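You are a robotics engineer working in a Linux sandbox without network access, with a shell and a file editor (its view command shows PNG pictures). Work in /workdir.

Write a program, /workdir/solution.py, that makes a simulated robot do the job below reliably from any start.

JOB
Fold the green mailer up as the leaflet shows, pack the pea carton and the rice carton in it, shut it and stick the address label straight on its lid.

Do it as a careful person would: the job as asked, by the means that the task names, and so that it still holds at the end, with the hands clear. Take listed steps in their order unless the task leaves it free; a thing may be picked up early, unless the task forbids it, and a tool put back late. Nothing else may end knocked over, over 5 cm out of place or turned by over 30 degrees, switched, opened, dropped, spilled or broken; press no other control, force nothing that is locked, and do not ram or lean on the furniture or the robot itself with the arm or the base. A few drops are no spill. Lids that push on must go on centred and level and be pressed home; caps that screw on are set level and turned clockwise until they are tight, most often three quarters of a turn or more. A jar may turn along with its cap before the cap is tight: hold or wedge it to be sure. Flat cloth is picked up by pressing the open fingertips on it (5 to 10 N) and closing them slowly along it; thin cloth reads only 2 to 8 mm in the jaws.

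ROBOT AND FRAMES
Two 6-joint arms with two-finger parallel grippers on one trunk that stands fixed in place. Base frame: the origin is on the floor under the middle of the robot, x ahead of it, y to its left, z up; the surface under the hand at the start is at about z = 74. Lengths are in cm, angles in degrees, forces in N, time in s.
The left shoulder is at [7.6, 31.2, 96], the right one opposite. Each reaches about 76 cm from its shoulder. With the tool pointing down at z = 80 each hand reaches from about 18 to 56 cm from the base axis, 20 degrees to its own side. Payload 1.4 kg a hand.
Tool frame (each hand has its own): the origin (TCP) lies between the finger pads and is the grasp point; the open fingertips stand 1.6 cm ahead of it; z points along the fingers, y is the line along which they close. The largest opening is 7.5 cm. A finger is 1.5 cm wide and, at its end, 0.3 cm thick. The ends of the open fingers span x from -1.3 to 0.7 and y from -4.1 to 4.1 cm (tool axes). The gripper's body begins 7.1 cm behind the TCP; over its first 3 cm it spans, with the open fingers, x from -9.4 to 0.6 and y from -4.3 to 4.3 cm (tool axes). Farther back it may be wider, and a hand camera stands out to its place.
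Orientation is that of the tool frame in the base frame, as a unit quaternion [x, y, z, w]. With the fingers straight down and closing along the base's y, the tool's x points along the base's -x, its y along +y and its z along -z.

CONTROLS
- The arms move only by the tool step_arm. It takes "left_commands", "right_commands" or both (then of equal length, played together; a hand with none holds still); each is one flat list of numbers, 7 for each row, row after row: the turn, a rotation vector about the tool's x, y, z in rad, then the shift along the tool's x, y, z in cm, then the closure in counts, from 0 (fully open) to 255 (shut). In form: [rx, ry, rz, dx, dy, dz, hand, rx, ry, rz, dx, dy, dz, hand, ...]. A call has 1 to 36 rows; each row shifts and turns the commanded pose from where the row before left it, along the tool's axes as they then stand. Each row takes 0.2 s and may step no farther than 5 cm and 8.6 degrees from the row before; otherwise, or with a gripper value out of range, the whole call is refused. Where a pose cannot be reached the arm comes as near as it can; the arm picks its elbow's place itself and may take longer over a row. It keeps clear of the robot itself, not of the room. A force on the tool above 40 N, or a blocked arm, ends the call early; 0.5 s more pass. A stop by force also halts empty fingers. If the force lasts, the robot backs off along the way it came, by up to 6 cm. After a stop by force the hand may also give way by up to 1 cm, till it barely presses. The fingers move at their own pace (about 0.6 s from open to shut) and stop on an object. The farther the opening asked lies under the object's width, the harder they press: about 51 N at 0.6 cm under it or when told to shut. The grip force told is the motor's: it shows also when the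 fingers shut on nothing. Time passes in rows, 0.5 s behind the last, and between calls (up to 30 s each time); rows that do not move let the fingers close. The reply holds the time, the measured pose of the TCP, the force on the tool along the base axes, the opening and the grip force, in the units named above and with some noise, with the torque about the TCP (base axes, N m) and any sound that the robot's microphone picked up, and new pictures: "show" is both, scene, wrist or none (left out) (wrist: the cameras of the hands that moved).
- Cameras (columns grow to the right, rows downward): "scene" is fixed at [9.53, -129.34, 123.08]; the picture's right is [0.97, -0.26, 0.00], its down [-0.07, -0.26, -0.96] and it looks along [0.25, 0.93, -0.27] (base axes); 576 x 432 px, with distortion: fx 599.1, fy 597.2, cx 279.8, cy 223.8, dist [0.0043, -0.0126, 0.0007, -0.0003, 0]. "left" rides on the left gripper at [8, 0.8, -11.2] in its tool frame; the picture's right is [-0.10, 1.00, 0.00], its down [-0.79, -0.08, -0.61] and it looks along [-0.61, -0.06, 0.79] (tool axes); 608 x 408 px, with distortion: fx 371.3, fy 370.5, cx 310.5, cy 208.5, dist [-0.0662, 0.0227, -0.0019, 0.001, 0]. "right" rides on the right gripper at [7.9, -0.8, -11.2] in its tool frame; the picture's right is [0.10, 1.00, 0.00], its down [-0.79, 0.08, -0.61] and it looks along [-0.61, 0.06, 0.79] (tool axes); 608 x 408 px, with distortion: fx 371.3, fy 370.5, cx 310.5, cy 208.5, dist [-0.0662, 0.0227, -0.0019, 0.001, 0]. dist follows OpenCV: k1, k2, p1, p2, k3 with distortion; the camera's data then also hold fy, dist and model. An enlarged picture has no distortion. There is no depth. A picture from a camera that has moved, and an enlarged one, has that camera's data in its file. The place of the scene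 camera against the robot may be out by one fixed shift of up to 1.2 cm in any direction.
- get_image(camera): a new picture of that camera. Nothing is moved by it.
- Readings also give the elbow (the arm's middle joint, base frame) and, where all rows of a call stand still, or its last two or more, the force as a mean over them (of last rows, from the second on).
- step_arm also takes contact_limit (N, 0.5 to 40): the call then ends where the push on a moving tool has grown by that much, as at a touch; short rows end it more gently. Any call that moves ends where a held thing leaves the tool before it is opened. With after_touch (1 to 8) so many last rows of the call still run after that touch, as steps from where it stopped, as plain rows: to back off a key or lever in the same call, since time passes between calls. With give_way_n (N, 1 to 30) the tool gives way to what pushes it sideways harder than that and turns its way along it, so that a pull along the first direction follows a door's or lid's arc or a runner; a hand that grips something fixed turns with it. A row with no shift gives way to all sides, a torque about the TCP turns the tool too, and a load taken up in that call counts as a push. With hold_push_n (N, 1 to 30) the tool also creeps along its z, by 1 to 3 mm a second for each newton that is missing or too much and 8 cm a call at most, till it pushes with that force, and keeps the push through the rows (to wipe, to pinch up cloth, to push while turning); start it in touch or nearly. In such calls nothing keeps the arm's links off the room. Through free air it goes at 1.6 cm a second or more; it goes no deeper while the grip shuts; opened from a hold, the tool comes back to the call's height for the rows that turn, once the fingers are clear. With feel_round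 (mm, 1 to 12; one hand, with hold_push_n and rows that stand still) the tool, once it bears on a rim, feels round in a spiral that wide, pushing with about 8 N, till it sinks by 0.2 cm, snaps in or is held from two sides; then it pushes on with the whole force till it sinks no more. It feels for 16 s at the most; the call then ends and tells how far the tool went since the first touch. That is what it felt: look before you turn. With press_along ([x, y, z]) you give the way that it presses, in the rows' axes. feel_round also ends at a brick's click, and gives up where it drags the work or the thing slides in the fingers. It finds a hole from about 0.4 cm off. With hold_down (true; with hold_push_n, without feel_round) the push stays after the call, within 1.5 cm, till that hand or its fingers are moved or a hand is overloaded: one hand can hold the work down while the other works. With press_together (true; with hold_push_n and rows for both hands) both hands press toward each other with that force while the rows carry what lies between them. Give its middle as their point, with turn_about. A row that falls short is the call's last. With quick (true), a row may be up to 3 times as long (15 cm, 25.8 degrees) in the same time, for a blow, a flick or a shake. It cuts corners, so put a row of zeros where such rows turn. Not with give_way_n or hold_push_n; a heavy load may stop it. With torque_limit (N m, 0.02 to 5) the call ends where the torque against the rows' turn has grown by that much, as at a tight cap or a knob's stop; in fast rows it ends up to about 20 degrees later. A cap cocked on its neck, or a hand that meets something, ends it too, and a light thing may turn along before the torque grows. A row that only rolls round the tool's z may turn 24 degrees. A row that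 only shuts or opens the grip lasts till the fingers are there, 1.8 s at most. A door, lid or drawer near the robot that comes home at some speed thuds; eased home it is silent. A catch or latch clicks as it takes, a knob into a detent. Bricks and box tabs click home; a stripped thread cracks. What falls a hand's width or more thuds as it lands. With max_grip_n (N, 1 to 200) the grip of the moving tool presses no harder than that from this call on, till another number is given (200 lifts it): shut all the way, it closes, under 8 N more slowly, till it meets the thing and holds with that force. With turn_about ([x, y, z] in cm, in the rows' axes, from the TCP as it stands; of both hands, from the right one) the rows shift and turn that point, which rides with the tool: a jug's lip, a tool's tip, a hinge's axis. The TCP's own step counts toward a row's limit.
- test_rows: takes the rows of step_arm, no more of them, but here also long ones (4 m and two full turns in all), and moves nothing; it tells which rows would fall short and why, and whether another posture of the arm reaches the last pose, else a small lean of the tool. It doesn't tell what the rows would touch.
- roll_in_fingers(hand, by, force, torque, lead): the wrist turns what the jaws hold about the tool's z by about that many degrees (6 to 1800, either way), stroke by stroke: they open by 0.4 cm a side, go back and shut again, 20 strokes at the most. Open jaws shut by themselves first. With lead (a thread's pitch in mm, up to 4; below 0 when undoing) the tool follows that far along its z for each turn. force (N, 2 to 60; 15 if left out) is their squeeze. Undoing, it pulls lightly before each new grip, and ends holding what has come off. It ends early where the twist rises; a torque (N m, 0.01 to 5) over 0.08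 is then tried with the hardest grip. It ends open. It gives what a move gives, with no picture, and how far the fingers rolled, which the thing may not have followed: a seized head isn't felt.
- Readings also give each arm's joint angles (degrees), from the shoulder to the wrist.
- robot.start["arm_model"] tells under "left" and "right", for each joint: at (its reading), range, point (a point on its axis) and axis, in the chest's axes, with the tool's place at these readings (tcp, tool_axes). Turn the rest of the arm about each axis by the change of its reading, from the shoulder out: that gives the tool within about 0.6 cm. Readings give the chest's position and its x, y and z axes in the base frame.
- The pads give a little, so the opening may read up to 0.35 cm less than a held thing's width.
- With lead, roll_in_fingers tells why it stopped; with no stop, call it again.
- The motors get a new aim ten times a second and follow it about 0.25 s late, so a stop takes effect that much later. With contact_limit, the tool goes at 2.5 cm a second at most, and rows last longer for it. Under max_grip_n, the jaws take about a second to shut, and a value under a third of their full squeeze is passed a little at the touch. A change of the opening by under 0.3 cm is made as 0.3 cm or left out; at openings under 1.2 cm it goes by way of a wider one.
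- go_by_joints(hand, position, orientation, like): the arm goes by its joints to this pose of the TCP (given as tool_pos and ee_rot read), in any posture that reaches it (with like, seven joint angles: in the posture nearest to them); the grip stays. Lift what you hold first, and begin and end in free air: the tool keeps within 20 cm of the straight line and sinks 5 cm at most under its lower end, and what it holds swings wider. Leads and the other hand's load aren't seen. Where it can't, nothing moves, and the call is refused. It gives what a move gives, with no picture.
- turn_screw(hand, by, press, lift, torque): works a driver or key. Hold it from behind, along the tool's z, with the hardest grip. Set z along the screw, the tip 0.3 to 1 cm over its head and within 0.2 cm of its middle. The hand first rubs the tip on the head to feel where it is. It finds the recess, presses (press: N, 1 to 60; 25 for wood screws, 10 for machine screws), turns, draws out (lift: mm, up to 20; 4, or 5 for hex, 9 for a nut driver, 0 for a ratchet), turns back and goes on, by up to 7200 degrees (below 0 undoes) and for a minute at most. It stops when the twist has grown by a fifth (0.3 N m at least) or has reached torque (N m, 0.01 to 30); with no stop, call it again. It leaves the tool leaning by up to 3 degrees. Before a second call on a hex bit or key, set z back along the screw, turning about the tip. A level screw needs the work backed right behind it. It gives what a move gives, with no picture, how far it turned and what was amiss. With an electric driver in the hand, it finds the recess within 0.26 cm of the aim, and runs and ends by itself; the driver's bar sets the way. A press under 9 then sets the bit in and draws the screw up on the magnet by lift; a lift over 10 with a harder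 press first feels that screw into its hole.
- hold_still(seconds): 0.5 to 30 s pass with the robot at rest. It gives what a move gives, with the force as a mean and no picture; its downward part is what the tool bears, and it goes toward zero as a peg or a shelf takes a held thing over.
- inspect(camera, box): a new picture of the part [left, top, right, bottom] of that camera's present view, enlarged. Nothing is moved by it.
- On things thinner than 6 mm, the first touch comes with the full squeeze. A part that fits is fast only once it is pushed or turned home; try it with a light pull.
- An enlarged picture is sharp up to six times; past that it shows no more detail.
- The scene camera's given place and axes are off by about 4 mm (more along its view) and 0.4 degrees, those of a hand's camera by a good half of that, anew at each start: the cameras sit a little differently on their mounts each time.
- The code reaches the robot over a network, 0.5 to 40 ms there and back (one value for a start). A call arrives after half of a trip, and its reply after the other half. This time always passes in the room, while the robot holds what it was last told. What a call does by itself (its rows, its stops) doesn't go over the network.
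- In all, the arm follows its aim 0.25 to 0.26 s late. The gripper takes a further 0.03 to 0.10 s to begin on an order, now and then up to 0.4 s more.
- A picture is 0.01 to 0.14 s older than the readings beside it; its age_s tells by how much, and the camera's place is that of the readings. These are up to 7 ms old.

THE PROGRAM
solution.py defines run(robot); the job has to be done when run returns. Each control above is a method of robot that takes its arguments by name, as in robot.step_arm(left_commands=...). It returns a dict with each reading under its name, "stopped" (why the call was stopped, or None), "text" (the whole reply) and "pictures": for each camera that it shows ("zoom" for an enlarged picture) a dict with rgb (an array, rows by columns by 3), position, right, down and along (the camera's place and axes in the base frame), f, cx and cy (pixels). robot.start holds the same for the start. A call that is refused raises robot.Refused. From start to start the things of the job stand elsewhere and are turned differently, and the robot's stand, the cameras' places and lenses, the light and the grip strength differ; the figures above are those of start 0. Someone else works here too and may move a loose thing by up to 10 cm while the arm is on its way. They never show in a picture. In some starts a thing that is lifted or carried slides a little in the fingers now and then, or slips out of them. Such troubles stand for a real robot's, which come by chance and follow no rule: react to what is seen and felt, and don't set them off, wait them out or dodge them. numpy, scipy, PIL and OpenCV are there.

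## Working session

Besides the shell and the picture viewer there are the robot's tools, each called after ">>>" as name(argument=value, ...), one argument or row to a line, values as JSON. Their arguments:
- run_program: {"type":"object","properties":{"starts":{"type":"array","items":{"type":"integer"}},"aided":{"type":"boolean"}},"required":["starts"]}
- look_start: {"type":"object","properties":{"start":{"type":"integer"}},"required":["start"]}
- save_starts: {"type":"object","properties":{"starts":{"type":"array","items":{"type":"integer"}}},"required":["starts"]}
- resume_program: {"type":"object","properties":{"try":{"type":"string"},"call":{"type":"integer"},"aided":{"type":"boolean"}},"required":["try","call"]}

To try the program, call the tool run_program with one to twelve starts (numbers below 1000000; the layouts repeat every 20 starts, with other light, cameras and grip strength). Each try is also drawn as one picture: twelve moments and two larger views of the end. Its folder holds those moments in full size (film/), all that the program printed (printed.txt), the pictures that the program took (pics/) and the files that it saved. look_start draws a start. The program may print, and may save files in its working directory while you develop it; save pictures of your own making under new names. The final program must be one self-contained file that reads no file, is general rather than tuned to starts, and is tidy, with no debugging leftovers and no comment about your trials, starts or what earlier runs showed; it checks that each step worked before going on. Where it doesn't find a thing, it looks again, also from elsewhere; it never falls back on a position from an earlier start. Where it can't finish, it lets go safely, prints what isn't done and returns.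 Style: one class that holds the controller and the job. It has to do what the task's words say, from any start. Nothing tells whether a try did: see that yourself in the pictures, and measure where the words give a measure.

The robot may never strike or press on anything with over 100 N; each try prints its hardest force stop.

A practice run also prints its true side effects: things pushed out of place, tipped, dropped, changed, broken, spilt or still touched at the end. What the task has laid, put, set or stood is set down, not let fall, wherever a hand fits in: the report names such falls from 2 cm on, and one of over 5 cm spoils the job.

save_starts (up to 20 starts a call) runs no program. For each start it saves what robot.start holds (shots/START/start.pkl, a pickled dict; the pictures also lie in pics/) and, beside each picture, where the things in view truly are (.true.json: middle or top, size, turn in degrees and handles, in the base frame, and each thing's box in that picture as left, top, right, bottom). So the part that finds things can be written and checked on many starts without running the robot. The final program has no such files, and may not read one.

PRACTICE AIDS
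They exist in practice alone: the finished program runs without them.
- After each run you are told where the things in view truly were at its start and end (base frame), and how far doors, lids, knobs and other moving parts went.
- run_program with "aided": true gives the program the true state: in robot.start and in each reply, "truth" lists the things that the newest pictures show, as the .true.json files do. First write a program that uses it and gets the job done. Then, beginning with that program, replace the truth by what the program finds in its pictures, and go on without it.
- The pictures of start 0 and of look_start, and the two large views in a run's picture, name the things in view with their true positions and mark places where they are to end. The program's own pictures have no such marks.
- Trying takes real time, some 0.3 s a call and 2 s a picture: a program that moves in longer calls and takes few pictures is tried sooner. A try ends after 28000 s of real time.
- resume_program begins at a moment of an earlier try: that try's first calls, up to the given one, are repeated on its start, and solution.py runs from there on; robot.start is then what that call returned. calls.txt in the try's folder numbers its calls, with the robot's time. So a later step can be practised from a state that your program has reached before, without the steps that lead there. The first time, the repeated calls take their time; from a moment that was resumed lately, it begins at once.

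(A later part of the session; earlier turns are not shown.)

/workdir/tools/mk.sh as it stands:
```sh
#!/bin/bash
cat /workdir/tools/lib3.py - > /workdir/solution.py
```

View /workdir/runs/062_start3/sheet0.png

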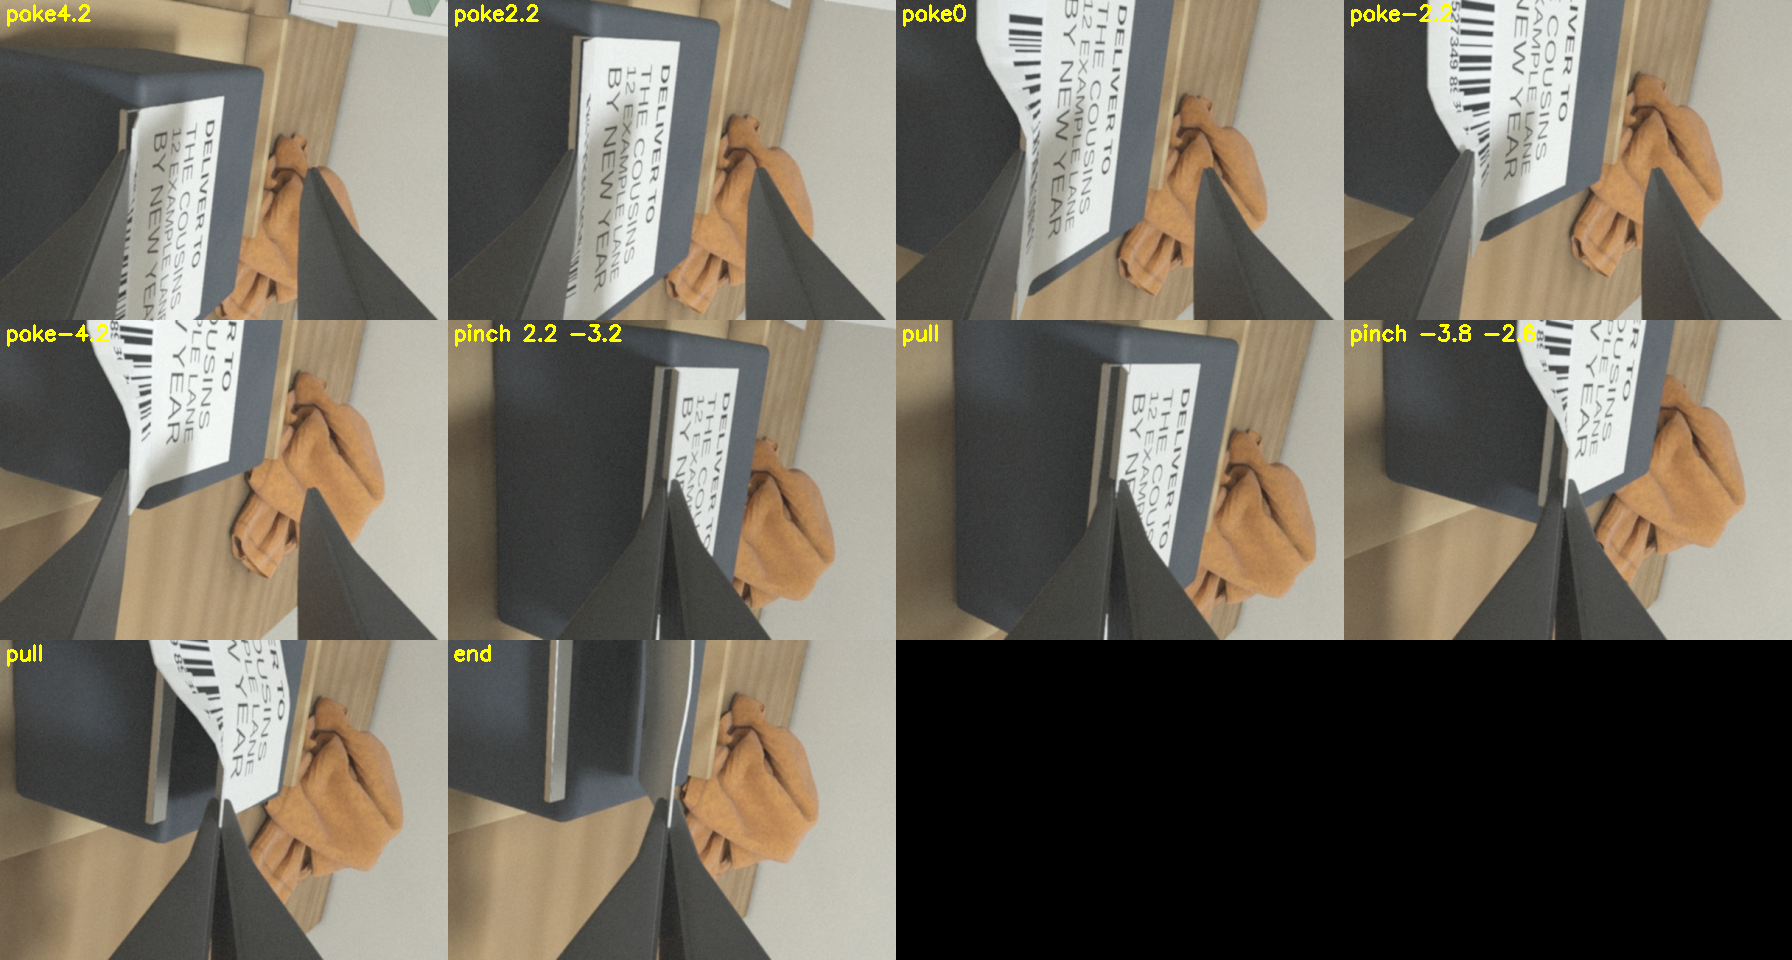

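View /workdir/runs/062_start17/sheet0.png

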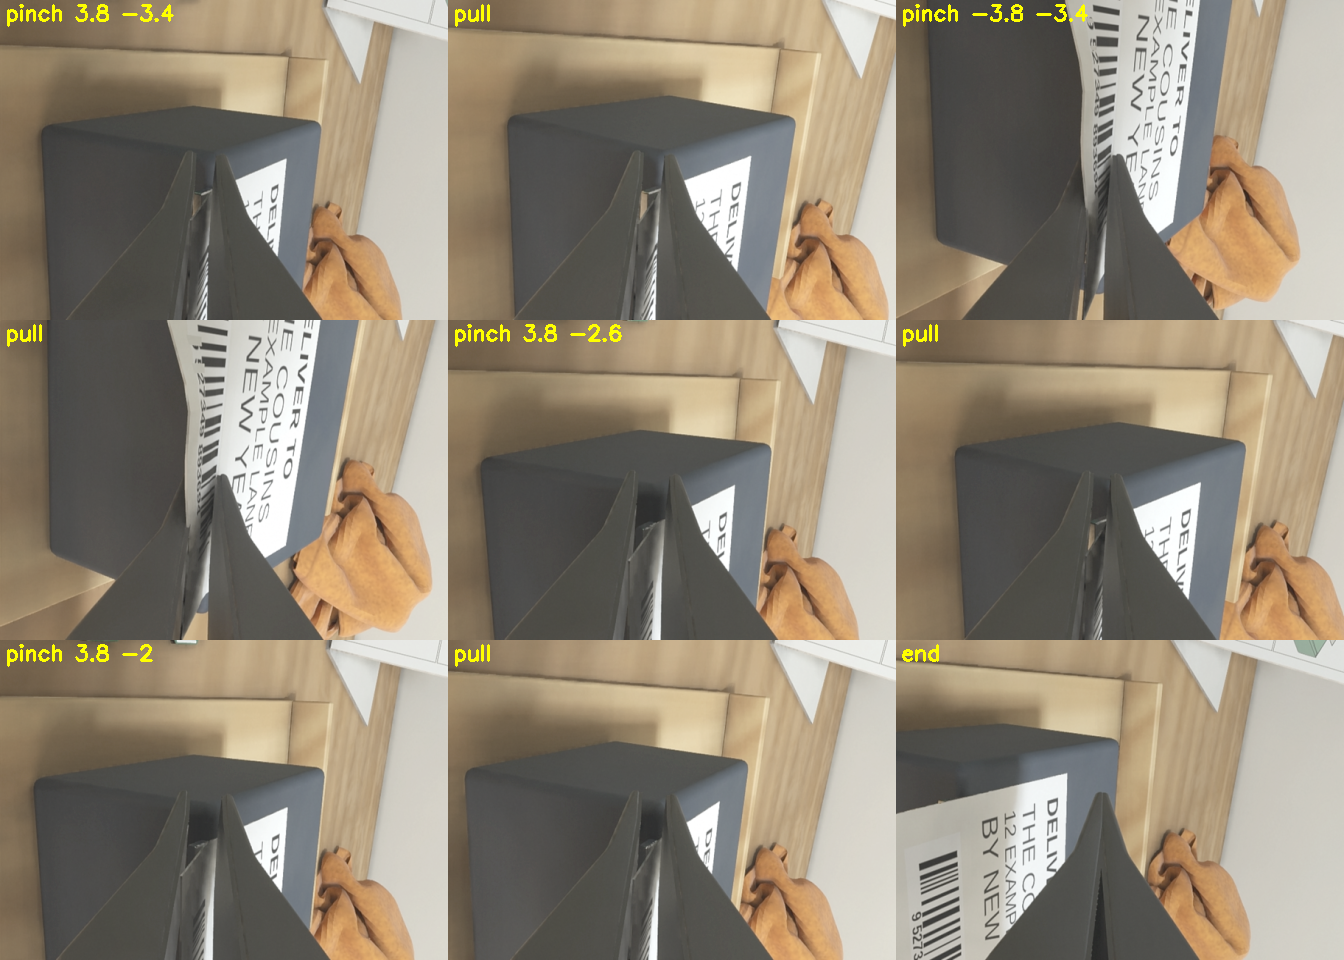

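```bash
cd /workdir; ls; ls tools; wc -l tools/*.py; cat tools/b.sh; cat tools/lib3.py
```

```text
pics
runs
shots
solution.py
start0
tools
b.sh
blank.png
blank.py
body.py
dry.py
ev.py
geo.py
grip.py
kin.py
lib0.py
lib1.py
lib2.py
lib3.py
maps.py
mk.sh
opt.py
ortho0.py
r1.py
s0.py
s1.py
s2.py
s3.py
s4.py
s5.py
s9.py
tv.py
   29 tools/blank.py
   36 tools/body.py
   52 tools/dry.py
   18 tools/ev.py
   15 tools/geo.py
   16 tools/grip.py
   34 tools/kin.py
   69 tools/lib0.py
  115 tools/lib1.py
  145 tools/lib2.py
  183 tools/lib3.py
   26 tools/maps.py
   28 tools/opt.py
   39 tools/ortho0.py
    6 tools/r1.py
   39 tools/s0.py
   50 tools/s1.py
   27 tools/s2.py
   12 tools/s3.py
   45 tools/s4.py
   98 tools/s5.py
   15 tools/s9.py
   12 tools/tv.py
 1109 total
#!/bin/bash
cd /workdir; (cat tools/s[0-9].py; echo "def run(robot):"; echo "    c=C(robot); $1") | tools/mk.sh; shift; python3 tools/dry.py ${@:-39.5,-3,0}
import json, pickle, time, re
import numpy as np, cv2
from scipy.spatial.transform import Rotation as Rot
np.set_printoptions(precision=1, suppress=True, linewidth=160)
DOWN=np.diag([-1.,1,-1]); MIR=np.diag([1.,-1,1])
def rz(a): return Rot.from_euler('z',a,degrees=True).as_matrix()
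def ry(a): return Rot.from_euler('y',a,degrees=True).as_matrix()
def rx(a): return Rot.from_euler('x',a,degrees=True).as_matrix()
def sind(a): return np.sin(np.radians(a))
def cosd(a): return np.cos(np.radians(a))
def rot(axis,a):
    x,y,z=axis; c,s=np.cos(a),np.sin(a); C=1-c
    return np.array([[c+x*x*C,x*y*C-z*s,x*z*C+y*s],[y*x*C+z*s,c+y*y*C,y*z*C-x*s],[z*x*C-y*s,z*y*C+x*s,c+z*z*C]])
def logm(R):
    w=0.5*np.array([R[2,1]-R[1,2],R[0,2]-R[2,0],R[1,0]-R[0,1]]); s=np.linalg.norm(w); c=(np.trace(R)-1)/2
    if s<1e-7: return w if c>0 else Rot.from_matrix(R).as_rotvec()
    return w*np.arctan2(s,c)/s
class Arm:
    def __init__(s,start,h):
        m=start['arm_model'][h]; k=[0,1,3,4,5,6]; s.k=k
        c=np.array(start['chest position'])
        s.q0=np.radians(np.array(m['at'])[k]); s.rng=np.radians(np.array(m['range'])[k])
        s.pt=np.array(m['point'])[k]+c; s.ax=np.array(m['axis'])[k]; s.ax/=np.linalg.norm(s.ax,axis=1)[:,None]
        s.tcp=np.array(m['tcp'])+c; s.R0=Rot.from_matrix(np.array(m['tool_axes']).T).as_matrix()
    def fk(s,q):
        R=np.eye(3); t=np.zeros(3); P=np.zeros((6,3)); A=np.zeros((6,3))
        for i in range(6):
            P[i]=R@s.pt[i]+t; A[i]=R@s.ax[i]
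            Ri=rot(s.ax[i],q[i]-s.q0[i]); t=t+R@(s.pt[i]-Ri@s.pt[i]); R=R@Ri
        return R@s.tcp+t,R@s.R0,P,A
    def ik(s,p,R,q,it=40,lead=0):
        lo=s.rng[:,0]+np.radians([3,3,15,2.5,3,3])-lead; hi=s.rng[:,1]-np.radians([3,3,3,2.5,3,3])-lead; q=np.clip(q,lo,hi)
        for _ in range(it):
            p1,R1,P,A=s.fk(q); e=np.r_[p-p1,6*logm(R@R1.T)]; J=np.vstack([np.cross(A,p1-P).T,6*A.T])
            for k in range(2):
                dq=np.linalg.solve(J.T@J+(0.2+12*min(np.linalg.norm(e),1))*np.eye(6),J.T@e); out=((q<=lo)&(dq<0))|((q>=hi)&(dq>0))
                if not out.any(): break
                J[:,out]=0
            q=np.clip(q+dq*min(1,0.3/max(np.abs(dq).max(),1e-9)),lo,hi)
            if np.abs(dq).max()<2e-3: break
        return q,np.linalg.norm(e[:3]),np.degrees(np.linalg.norm(e[3:])/6)
KQ=np.array([70,75,80,11,11,10.]); FRIC=np.radians([0.21,0.6,0.5,0.32,0.38,0.32]); SAG=np.radians([0,0.05,-0.22,0,0,0])
def H(fwd=0,inw=0,yaw=0): return ry(-fwd)@rx(inw)@rz(yaw)@DOWN
def P(q,R,w=0.,f=0,n=1,z=1.6,x=0.,F=(0,0,0),**S):
    """right-hand terms; f=+-1: point is on the pad of the finger at tool +-y"""
    return (np.array(q,float),R,w,np.array([x,f*w/2,z]),n,np.array(F,float),S)
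HANDS=('left','right')
class C:
    def __init__(s,robot):
        s.robot=robot; s.r=robot.start if 'left_tool_pos' in robot.start else robot.hold_still(seconds=0.5)
        s.cmd={h:s.pose(h) for h in HANDS}
        s.arm={h:Arm(robot.start,h) for h in HANDS}; s.q={h:np.radians(np.array(s.r[h+'_joint angles'])[s.arm[h].k]) for h in HANDS}
        s.fr={h:np.zeros(6) for h in HANDS}; s.last=dict(s.q); s.T={}; s.upd(robot.start)
        s.most=np.zeros(2); s.t={}; s.lead={}; s.bias={}; [s.rest(h) for h in HANDS]; r=robot.get_image(camera='scene'); s.upd(r); s.scene=r['pictures']['scene']; s.snaps=[]; s.frame(); s.n=1; s.sync()
    def upd(s,r):
        for t in r.get('truth',[]) or []: s.T[t['name']]=t
    def pose(s,h): return np.array(s.r[h+'_tool_pos'],float), Rot.from_quat(s.r[h+'_ee_rot']).as_matrix()
    def shape(s,**a):
        if type(s.robot).__name__=='Dry': s.robot.ang.update(a)
    def frame(s):
        m=s.T['green mailer']; s.phi=m['yaw']+90; s.o=np.array([m['centre'][0],m['centre'][1],74.]); s.M=rz(s.phi)
    def at(s,o,phi): s.o=np.array(o,float); s.phi=phi; s.M=rz(phi)
    def solve(s,h,p,R):
        a=s.arm[h]; d=p-a.pt[0]; j=np.r_[np.arctan2(d[1],d[0]),np.radians([25,85,60,90,0])]
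        for _ in range(3): j,ep,er=a.ik(p,R,j,40)
        return j,ep,er
    def look(s):
        if type(s.robot).__name__!='Dry': s.upd(s.robot.get_image(camera='scene')); s.n+=1
        s.frame()
    def W(s,u,v,z): return s.o+s.M@np.array([u,v,z],float)
    def world(s,h,wp):
        if isinstance(wp,dict): return wp
        q,R,w,off,n,F,S=wp
        if h=='left': q=MIR@q; R=MIR@R@MIR; off=MIR@off; F=MIR@F
        R=s.M@R
        return dict(p=s.W(*q)-R@off,R=R,w=w,off=off,F=s.M@F,n=n,S=S)
    def command(s,h,t):
        a=s.arm[h]; j,ep,er=a.ik(t['p']+s.bias[h],t['R'],s.q[h],30,s.lead[h]); s.q[h]=j; p0,R0,Pj,Aj=a.fk(j)
        s.short[h]=np.maximum(s.short[h],(ep,er))
        if type(s.robot).__name__=='Dry': s.robot.want[h]=j
        dq=np.cross(Aj,p0+R0@t['off']-Pj)@t['F']/100/KQ
        s.fr[h]=np.clip(s.fr[h]+(j+dq-s.last[h])/0.007,-1,1); s.last[h]=j+dq; s.lead[h]=dq+s.fr[h]*FRIC+SAG
        p1,R1=a.fk(j+s.lead[h])[:2]; s.gap[h]=np.maximum(s.gap[h],(np.linalg.norm(p1-p0),np.degrees(np.linalg.norm(logm(R1@R0.T)))))
        return p1,R1
    def sync(s):
        if type(s.robot).__name__=='Dry': return
        for h in HANDS:
            p,R=s.pose(h); p=p+V(0,0,0.5); s.r=s.robot.go_by_joints(hand=h,position=list(p),orientation=list(Rot.from_matrix(R).as_quat()),like=list(s.r[h+'_joint angles'])); s.n+=1; s.cmd[h]=(p,R); s.rest(h)
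    def wait(s,t): s.r=s.robot.hold_still(seconds=t); s.n+=1
    def use(s,h): s.A=h; s.B=HANDS[h=='left']
    def rest(s,h):
        p,R=s.pose(h); s.q[h]=np.radians(np.array(s.r[h+'_joint angles'])[s.arm[h].k]); s.last[h]=s.q[h]; s.lead[h]=np.zeros(6); s.bias[h]=np.zeros(3)
        s.t[h]=dict(p=p,R=R,w=s.t[h]['w'] if h in s.t else s.r[h+'_width'],off=s.t[h]['off'] if h in s.t else V(0,0,1.6),F=np.zeros(3),n=1)
    def go(s,A=(),B=(),left=(),right=(),step=3,turn=7,show='none',soft=False,depth=0,**kw):
        if A or B: left,right=(A,B) if s.A=='left' else (B,A)
        ways={h:[s.world(h,w) for w in v] for h,v in (('left',left),('right',right)) if v}
        own=[]; rs={h:[] for h in ways}; track={h:[] for h in ways}; s.short={h:np.zeros(2) for h in ways}; s.gap={h:np.zeros(2) for h in ways}
        for i in range(max(len(v) for v in ways.values())):
            n=1; seg={}
            for h,v in ways.items():
                a,b=s.t[h],v[min(i,len(v)-1)]; rv=Rot.from_matrix(a['R'].T@b['R']).as_rotvec(); seg[h]=(a,b,rv); s.t[h]=b
                n=int(max(n,b['n'] if i<len(v) else 1,np.ceil(np.linalg.norm(b['p']-a['p'])/step),np.ceil(np.degrees(np.linalg.norm(rv))/turn),np.ceil(np.linalg.norm(b['F']-a['F'])/5)))
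            for f in np.arange(1,n+1)/n:
                d={}
                for h,(a,b,rv) in seg.items():
                    t={k:a[k]+f*(b[k]-a[k]) for k in ('p','w','off','F')}; t['R']=a['R']@Rot.from_rotvec(rv*f).as_matrix()
                    p1,R1=s.command(h,t); p,R=s.cmd[h]; d[h]=(p1-p,Rot.from_matrix(R.T@R1).as_rotvec(),int(round(255*(1-np.clip(t['w'],0,7.5)/7.5))))
                if type(s.robot).__name__=='Dry': s.robot.check(s,seg,f)
                k=int(max(max(np.linalg.norm(x[0])/4.8,np.linalg.norm(x[1])/0.145) for x in d.values()))+1
                own+=[i]*k
                for h,(dp,rv,g) in d.items():
                    for _ in range(k):
                        p,R=s.cmd[h]; rs[h].append([*rv/k,*R.T@dp/k,g]); s.cmd[h]=(p+dp/k,R@Rot.from_rotvec(rv/k).as_matrix()); track[h].append(s.cmd[h])
        for h,(ep,er) in s.short.items():
            if ep>0.5 or er>2.5: print(f'   short {h} {ep:.1f}cm {er:.0f}deg')
        n=max(len(v) for v in rs.values())
        for i in range(0,n,36):
            a={h+'_commands':[float(x) for r in v[i:i+36] for x in r] for h,v in rs.items()}
            s.r=s.robot.step_arm(show=show if i+36>=n else 'none',**a,**kw); s.upd(s.r); s.n+=1
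            bad=[l for l in s.r['text'].split('\n') if any(k in l for k in ('reach','short','sound','heard','click','left the','thud'))]
            if bad and not s.r['stopped']: print('   !!',[b[:120] for b in bad])
            if s.r['stopped']:
                print('STOP',s.r['stopped'][:70],s.gap)
                keep={h:s.t[h] for h in HANDS if h not in ways}; s.say('   at stop',*HANDS)
                if 'left the tool' in s.r['stopped'] and depth<4:
                    j=own[min(i+int(re.search(r'row (\d+)',s.r['stopped']).group(1))-1,len(own)-1)]; more={h:v[min(j,len(v)-1):] for h,v in (('left',left),('right',right)) if v}
                    for h in ways: s.cmd[h]=s.pose(h); s.rest(h); s.t[h]['w']=s.r[h+'_width']-0.1
                    for h,t in keep.items():
                        if np.any(t['F']) and -s.r[h+'_wrist_force'][2]*t['F'][2]<0.55*t['F'][2]**2: s.cmd[h]=s.pose(h); s.rest(h); s.go(**{h:[t]})
                    return s.go(**more,step=step,turn=turn,show=show,soft=soft,depth=depth+1,**kw)
                for h in HANDS: s.cmd[h]=s.pose(h); s.rest(h)
                if not soft: s.snap('stop'); raise SystemError('stopped')
                return False
            m=re.search(r'out of reach.*?row (\d+)',s.r['text'])
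            if m:
                for h in ways: s.cmd[h]=track[h][i+int(m.group(1))-1]; s.rest(h)
                return False
        for h in ways: s.most=np.maximum(s.most,s.gap[h])
        return True
    def where(s,h):
        p,R=s.pose(h); q=s.M.T@(p+R@s.t[h]['off']-s.o)
        return MIR@q if h=='left' else q
    def tilt(s,h):
        z=s.M.T@s.pose(h)[1][:,2]; z=MIR@z if h=='left' else z
        return np.round(np.degrees([np.arctan2(z[0],-z[2]),np.arcsin(z[1])])).astype(int)
    def force(s,h):
        q=s.M.T@np.array(s.r[h+'_wrist_force']); return MIR@q if h=='left' else q
    def say(s,tag,*hs):
        if type(s.robot).__name__=='Dry': return
        hs=[getattr(s,h) if len(h)==1 else h for h in hs]
        print(tag,*[f"{h[0].upper()}{s.where(h)} F{np.round(s.force(h)).astype(int)} w{s.r[h+'_width']:.2f} t{s.tilt(h)}" for h in hs])
    def zoom(s,Pt,size):
        c=s.scene
        d=np.array(Pt)-c['position']; z=d@c['along']
        u=c['f']*(d@c['right'])/z+c['cx']; v=c['f']*(d@c['down'])/z+c['cy']; w=c['f']*size/z/2
        u=np.clip(u,w,576-w); v=np.clip(v,.75*w,432-.75*w)
        r=s.robot.inspect(camera='scene',box=[int(max(0,u-w)),int(max(0,v-.75*w)),int(min(576,u+w)),int(min(432,v+.75*w))]); s.upd(r); s.n+=1
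        return r['pictures']['zoom']['rgb']
    def probe(s,tag=''):
        if type(s.robot).__name__=='Dry': return
        s.zoom(s.W(6.15,0,3),7); s.zoom(s.W(0,10,5),16); s.zoom(s.W(-2,-9,4),14)
        if tag: print(f'[{s.n}]',tag,s.angles())
    def ang(s,n): return s.T.get('green mailer '+n,{}).get('now',0)
    def angles(s):
        return ' '.join(''.join(w[0] for w in n[13:].split())+'='+str(round(t['now'])) for n,t in sorted(s.T.items()) if 'now' in t and abs(t['now'])>2.5)
    def snap(s,tag,cam='scene',q=(0,0,5),size=48,box=None):
        if type(s.robot).__name__=='Dry': return print('--',tag,end=' ')
        if cam=='scene': im=s.zoom(s.W(*q),size)
        elif box: r=s.robot.inspect(camera=cam,box=list(box)); s.upd(r); im=r['pictures']['zoom']['rgb']; s.n+=1
        else: r=s.robot.get_image(camera=cam); s.upd(r); im=r['pictures'][cam]['rgb']; s.n+=1
        m=s.T['green mailer']
        print(f'[{s.n}]',tag,s.angles(),'|',*m['centre'][:2],m['yaw']+90,m['tilt'] or '')
        im=cv2.resize(im,(448,320),interpolation=cv2.INTER_AREA); im=(255*(im/255.)**0.75).astype('u1'); cv2.putText(im,tag,(5,20),0,0.7,(255,255,0),2)
        s.snaps.append(im); s.sheet()
    def sheet(s):
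        k=(len(s.snaps)-1)//12; name=f'sheet{k}.png'; ims=list(s.snaps)[12*k:]; cols=3 if len(ims)<=9 else 4
        while len(ims)%cols: ims.append(ims[0]*0)
        cv2.imwrite(name,np.vstack([np.hstack(ims[i:i+cols]) for i in range(0,len(ims),cols)])[...,::-1])
def V(*a): return np.array(a,float)
def reach(h,p,least=0):
    """tilt (fwd,inw) that the hand needs at world point p"""
    d=V(p[0]-6,(p[1] if h=='right' else -p[1])+30); r=np.linalg.norm(d)
    return d/r*np.clip((r-47)*2.2,least,45)
```

```bash
cd /workdir; cat tools/s5.py; cat tools/s9.py
```

```text
def pack(c,name,v):
    c.use('left'); t=c.T[name]; box=(c.o,c.phi); o=V(*t['centre'][:2],74.9); best=None; a=c.arm['left']
    for roll_ in (0,4,-4,8,-8,12,-12,16,-16):
        for yaw in (t['yaw'],t['yaw']+180):
            R=rz(yaw)@MIR@G(30,roll_)@MIR; j,ep,er=c.solve('left',o+rz(yaw)@V(-1,0,2),R)
            cost=ep*30+er*10+abs(roll_)+2*abs(j[5])
            if best is None or cost<best[0]: best=(cost,yaw,roll_)
    print(name,np.round(best,1)); yaw=(best[1]+180)%360-180; R=G(30,best[2]); c.at(o,yaw)
    c.go(A=[P((-3,0,16),R,7.5,z=0),P((-1.5,0,6),R,7.5,z=0),P((-1,0,2),R,7.5,z=0,n=4)]); c.go(A=[P((-1,0,2),R,0,z=0,n=6)],max_grip_n=20); c.say('got','A')
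    c.go(A=[P((-1,0,5),R,0,z=0,n=2),P((-3,0,14),R,0,z=0)]); c.at(*box); R=H(30); F=(0,0,1)
    c.go(A=[P((-3,-10,15),R,0,z=0),P((-1.5,v,10),R,0,z=0,F=F),P((-1,v,8.3),R,0,z=0,F=F),P((-1,v,3.2),R,0,z=0,n=4,F=F),P((-0.5,v,2.3),R,0,z=0,n=3,F=(0,0,-2)),P((-0.5,v,2.3),R,0,z=0,n=2,F=(0,0,-2))]); c.say('set','A'); c.snap('set')
    c.go(A=[P((-0.5,v,2.4),R,6.5,z=0,n=4),P((-1.5,v,9),R,6.5,z=0,n=3),P((-3,-12,15),R,6.5,z=0)],max_grip_n=200); c.look(); print(c.M.T@(c.T[name]['centre']-c.o),c.T[name]['yaw']-c.phi)
def lidpt(g,s,d,v):
    """lid at g degrees from shut; s along it, d in front of it"""
    return V(6.15-s*cosd(g)-d*sind(g),v,5.5+s*sind(g)-d*cosd(g))
def wings(c,top=100):
    both=lambda L:c.go(left=L,right=L)
    def w(om,wd=0,r=2.0,b=0,n=2,**k):
        R=rz(-om)@H(0,48,90); return P(lidpt(90,7,r*sind(om),-9.3-r*cosd(om))-b*R[:,2],R,wd,n=n,lw=om,llw=om,rlw=om,**k)
    both([w(0,5,b=9),w(0,5,b=4),w(0,5,n=3),w(0,0,n=4),w(0,0,n=2)]); c.say('wings','left','right')
    both([w(om,F=(0,0,-2)) for om in (20,40,60,80,top)]); c.say('wings','left','right'); c.snap('wings'); c.wait(2)
    both([w(80),w(62),w(60,4,n=3),w(60,4,b=6)]); c.snap('wings rest'); c.frame()
def follow(c,steps,f,gain=2.5,tol=0.35,tries=2,cap=20):
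    """steps: hand -> (point, R, push direction, extra force, options)"""
    for st in steps:
        for _ in range(tries):
            c.go(**{h:[P(q,R,n=3,F=f[h]*V(*e)+F,**k)] for h,(q,R,e,F,k) in st.items()}); err={h:(q-c.where(h))@V(*e) for h,(q,R,e,F,k) in st.items()}
            for h in st: f[h]=float(np.clip(f[h]+np.clip(gain*err[h],-2,3),0,cap))
            if max(err.values())<tol: break
        if type(c.robot).__name__!='Dry': print('  ',*[f'{h[0]} f{f[h]:.0f} e{err[h]:.1f}' for h in st],end=';')
CQ=V(-2,-3.2,3.1); RC=H(18,24,80)
def holdc(c,A=()):
    c.go(A=A,B=[P(CQ+(-3,-12,13),RC),P(CQ+(-1,-3,10),RC)]); press(c,CQ,RC,16,5)
def flappt(a,wd=0,r=2.8,n=2,N=0,out=0,g=90,T=0,D=0):
    R=ry(-a-90+g)@H(0,50,90); q=lidpt(g,12+r*cosd(a),r*sind(a),-6.2-out)
    return P(q,R,wd,n=n,F=N*V(cosd(g),0,-sind(g))+T*V(sind(g),0,cosd(g))-(0,0,D),tf=a,lid=90-g)
def flap(c,top=108,back=30):
    f=flappt
    c.go(A=[f(0,5,out=10),f(0,5,out=4),f(0,5,n=3),f(0,0,n=4),f(0,0,n=2)]); c.say('flap','A')
    c.go(A=[f(k*top,N=2,g=90+k*back,T=5*min(1,0.3+2*k)) for k in np.linspace(0.15,1,6)]); c.say('flap','A'); c.wait(3)
    c.go(A=[f(88,g=108,T=1.5),f(68,g=94),f(54,g=86),f(54,3,g=88,n=4),f(54,3,g=88,out=6)]); c.snap('flap rest')
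def wingtip(c,om,inw,g=90,out=0,gap=1.3,N=0,F=(0,0,0),n=2,r=3.2,w=None):
    d=r*sind(om)-0.15*cosd(om); Q=ry(g-90)
    return P(lidpt(g,7.2,d,-9.3-r*cosd(om)-0.15*sind(om)-out),Q@H(0,inw,90),w or d+0.15+gap,1,n=n,F=V(0,N*sind(om),0)+F,**{c.A[0]+'lw':om,'lid':90-g})
def squeeze(c,inw,top):
    for r in (2.6,2.0,3.0):
        w=lambda om,r=r,**k:wingtip(c,om,inw,r=r,**k)
        c.go(A=[w(48,out=8),w(48,out=1.7,gap=1.6),w(55,gap=1.6),w(75,N=3.5,n=3,gap=1.5),w(95,N=6.5,n=3),w(115,N=7,gap=0.8,n=3),w(135,r+0.3,N=7,gap=0.3,n=3),w(150,3.2,N=6,gap=0,n=3),w(top,3.2,N=6,gap=0,n=3)],max_grip_n=20); c.say('squeezed','A'); c.snap('squeezed'); c.probe('squeezed')
        if 0.7<c.r[c.A+'_width']<2.4: return True
        c.go(A=[w(115,gap=3.5,n=3),w(90,out=3,gap=3.5),w(48,out=8)]); c.look()
def unsqueeze(c,inw,g=90):
    w=lambda om,**k:wingtip(c,om,inw,g,**k)
    c.go(A=[w(140,N=3,gap=0.3,n=3),w(115,N=2,gap=0.7,n=3),w(92,gap=0.9,n=3),w(90,out=2.5,gap=0.9),w(90,out=6,gap=0.9)],max_grip_n=200)
def tuck(c,top=116,r=3.3,inw=28):
    def st(g,a,fwd,gap=0,N=0,T=0,up=0,n=3,w=None):
        d=r*sind(a)-0.15*cosd(a)
        return P(lidpt(g,12+r*cosd(a)+0.15*sind(a)+up,d,0),H(fwd,inw+np.clip(g-55,0,35)/3,90),w or (d+0.15+gap)/cosd(90-g-fwd),1,n=n,F=N*V(cosd(g),0,-sind(g))-T*V(sind(g),0,cosd(g)),lid=90-g,tf=a)
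    bk=lambda g,fwd,w,T,up=0,n=3:P(lidpt(g,8.2,-0.15-up,0),H(fwd,inw,90),w,-1,n=n,F=-T*V(sind(g),0,cosd(g)),lid=90-g,tf=95)
    c.go(A=[P((0,-12,24),H(5,45,90),4),st(90,55,0,up=3.5,w=4),st(90,55,0,w=4),st(90,75,0,N=3,w=4),st(87,90,0,N=5,w=4)]); c.say('on','A'); c.snap('on')
    c.go(A=[st(78,100,0,0.4,6,1.5),st(66,108,0,0.3,7,2.5),st(55,top,2,0.1,7,2.5)]); c.say('55','A'); c.snap('55'); c.probe('55')
    c.go(A=[st(42,top,13,0,6.5,2.8),st(29,top,25,0,6,2.8)]); c.say('29','A'); print(st(29,top,25)[0]); c.snap('29'); c.probe('29')
    c.go(A=[st(22,top,31,0,6,2.8),st(14,top-6,34,0,5,3.5)]); c.say('14','A'); c.snap('14')
    c.go(A=[bk(13,20,4.4,6),bk(10,10,6,7),bk(4,8,6,9),bk(0,8,6,12),bk(0,8,6,12)]); c.say('home','A'); c.snap('home')
    c.go(A=[bk(0,8,6,0),bk(0,8,6,0,4)]); c.snap('shut'); c.wait(5); c.probe('shut'); c.frame()
def shut(c):
    wings(c)
    for h in ('right','left'):
        park(c); c.use(h); holdc(c); squeeze(c,60,160); c.wait(1.5); unsqueeze(c,60)
        if h=='right': c.go(B=lift(c,CQ,RC,8))
    c.probe('wings'); c.frame(); flap(c); c.go(B=lift(c,CQ,RC,8)+[PARK]); c.probe('flap'); c.frame(); tuck(c); park(c)
PARK=P((-4,-24,17),H(10,18,70),0)
def aim(c,h,eye,at):
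    """put the hand's camera at eye, looking at the point at (base frame)"""
    z=V(*at)-eye; z/=np.linalg.norm(z); y=np.cross(z,V(0,0,-1)); y/=np.linalg.norm(y); best=None
    for k in (0,90,-90,45,-45):
        R=np.c_[np.cross(y,z),y,z]@rz(k)@ry(25); p=V(*eye)-R@V(8,0,-11.2); j,ep,er=c.solve(h,p,R)
        if best is None or ep+er<best[0]-0.3: best=(ep+er,p,R)
    o,phi=c.o,c.phi; c.at((0,0,0),0); _,p,R=best
    c.go(**{h:[P(MIR@p,MIR@R@MIR,7.5,z=0) if h=='left' else P(p,R,7.5,z=0)]}); c.at(o,phi)
def label(c,lay=True):
    c.use('right'); t=c.T['address label']; box=(c.o,c.phi); c.at(t['centre'],t['yaw']+90)
    def fits(p,R): j,ep,er=c.solve('right',p-1.6*R[:,2],R); return ep<0.15 and er<1.5
    if abs(box[1])>12: return
    fw,inw,yaw=next((f,i,y) for f in (60,52,45,37,30,22) for i,y in ((0,90),(0,-90),(12,-90),(-10,90),(24,-90),(32,-90)) if fits(c.W(-6,0,0),c.M@H(f,i,y)) and fits(c.W(-2,0,4),c.M@H(f,i,y)) and fits(box[0]+V(-2.7,-2,6),rz(box[1])@H(40,i,y)))
    print('label grip',fw,inw,yaw); R=H(fw,inw,yaw); lo=-1 if yaw<0 else 1; sn=lambda tag:c.snap(tag,cam='left',box=(210,50,410,190))
    c.go(A=[P((-8,0,9),R,3,lo)]); c.at(*box); c.go(left=[P((-8,-12,26),H(20,30,60),7.5)]); c.at(t['centre'],t['yaw']+90); aim(c,'left',c.W(4,32,22),c.W(-1,0,2))
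    c.go(A=[P((-8,0,9),R,3,lo),P((-7.5,0,-0.6),R,3,lo),P((-3.9,0,-1.2),R,3,lo,n=4)]); c.say('under','A'); sn('under')
    c.go(A=[P((-3.4,0,-0.3),R,1.5,lo,n=3),P((-3.0,0,0.1),R,0,n=4),P((-3.0,0,0.1),R,0,n=2)]); c.say('label','A'); sn('pinch')
    c.go(A=[P((-2.6,0,2),R,n=3),P((-1.8,0,4.5),R,n=3)]); sn('peel')
    c.go(A=[P((-1,0,8),R,n=3)]); c.say('off','A'); sn('off'); c.snap('off',cam='right'); print(c.T['address label']); c.at(*box); R=H(40,inw,yaw)
    if not lay: return
    c.go(left=[P((-8,-12,26),H(20,30,60),7.5),P((-4,-24,17),H(10,18,70),0)]); c.go(A=[P((-2.7,-2,17),R)]); c.snap('over',q=(0,0,10),size=32)
    for z in (13,10,7): c.go(A=[P((-2.7,-2,z),R,n=4)]); c.snap(f'z{z}',q=(0,0,8),size=28)
    RB=H(0,42,90); q=V(2.5,-1,5.65); c.go(B=[P(q+(0,-10,10),RB)]); press(c,q,RB,10,5)
    c.go(A=[P((-2.7,-2,7),R,1.5,lo,n=3),P((-7,-2,7.5),R,1.5,lo,n=5),P((-9,-8,12),R,1.5,lo)]); c.snap('free',q=(0,0,6),size=28)
    c.go(B=lift(c,q,RB,6)); c.snap('label',q=(0,0,6),size=28); print(c.M.T@(c.T['address label']['centre']-c.o),c.T['address label'])
def park(c):
    L=[P((-4,-24,17),H(10,18,70),0)]; c.go(left=L,right=L)
def labx(c):
    k=np.argmin(np.linalg.norm(np.array(LAY)-c.o[:2],axis=1)); c.use('right'); t=c.T['address label']; c.at(t['centre'],t['yaw']+90); o0=V(*t['centre'])
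    R=H(60,16,-90)
    def log(tag):
        c.snap(tag,cam='right',box=(170,50,470,265)); l=c.T['address label']; print('    ',c.where(c.A),np.round(c.force(c.A)),c.r['right_width'],'|',c.M.T@(l['centre']-o0),l['yaw']-t['yaw'],l.get('tilt'),l.get('foot_top_z')); return l
    c.go(A=[P((-8,0,9),R,3,-1),P((-7.5,0,-0.6),R,3,-1)])
    if k==3:
        for v in (4.2,2.2,0,-2.2,-4.2):
            c.go(A=[P((-7,v,-1.5),R,5,-1),P((-3.6,v,-1.5),R,5,-1,n=3),P((-3.6,v,1.0),R,5,-1,n=4)]); log(f'poke{v}'); c.go(A=[P((-6.5,v,0),R,5,-1,n=3)])
    for v,u in {1:((0,-2.2),(0,-1.7),(0,-1.2),(3.8,-2.6)),17:((3.8,-3.4),(-3.8,-3.4),(3.8,-2.6),(3.8,-2))}.get(k,((2.2,-3.2),(-3.8,-2.6),(3.8,-2.6),(3.8,-2))):
        c.go(A=[P((-7,v,-0.6),R,3,-1),P((u-0.8,v,-1.0),R,3,-1,n=4),P((u-0.4,v,-0.3),R,1.5,-1,n=3),P((u,v,0.4),R,0,n=4),P((u,v,0.4),R,0,n=2)]); log(f'pinch {v} {u}')
        c.go(A=[P((u+0.5,v,3.2),R,n=4)],soft=True); l=log('pull')
        if c.where(c.A)[2]>2.5: break
        c.go(A=[P((u,v,0.6),R,n=3),P((u,v,0.6),R,3,n=4),P((-7,v,0.6),R,3,n=3)])
    c.go(A=[P((u,v,5),R,n=4)],soft=True); log('end')
```

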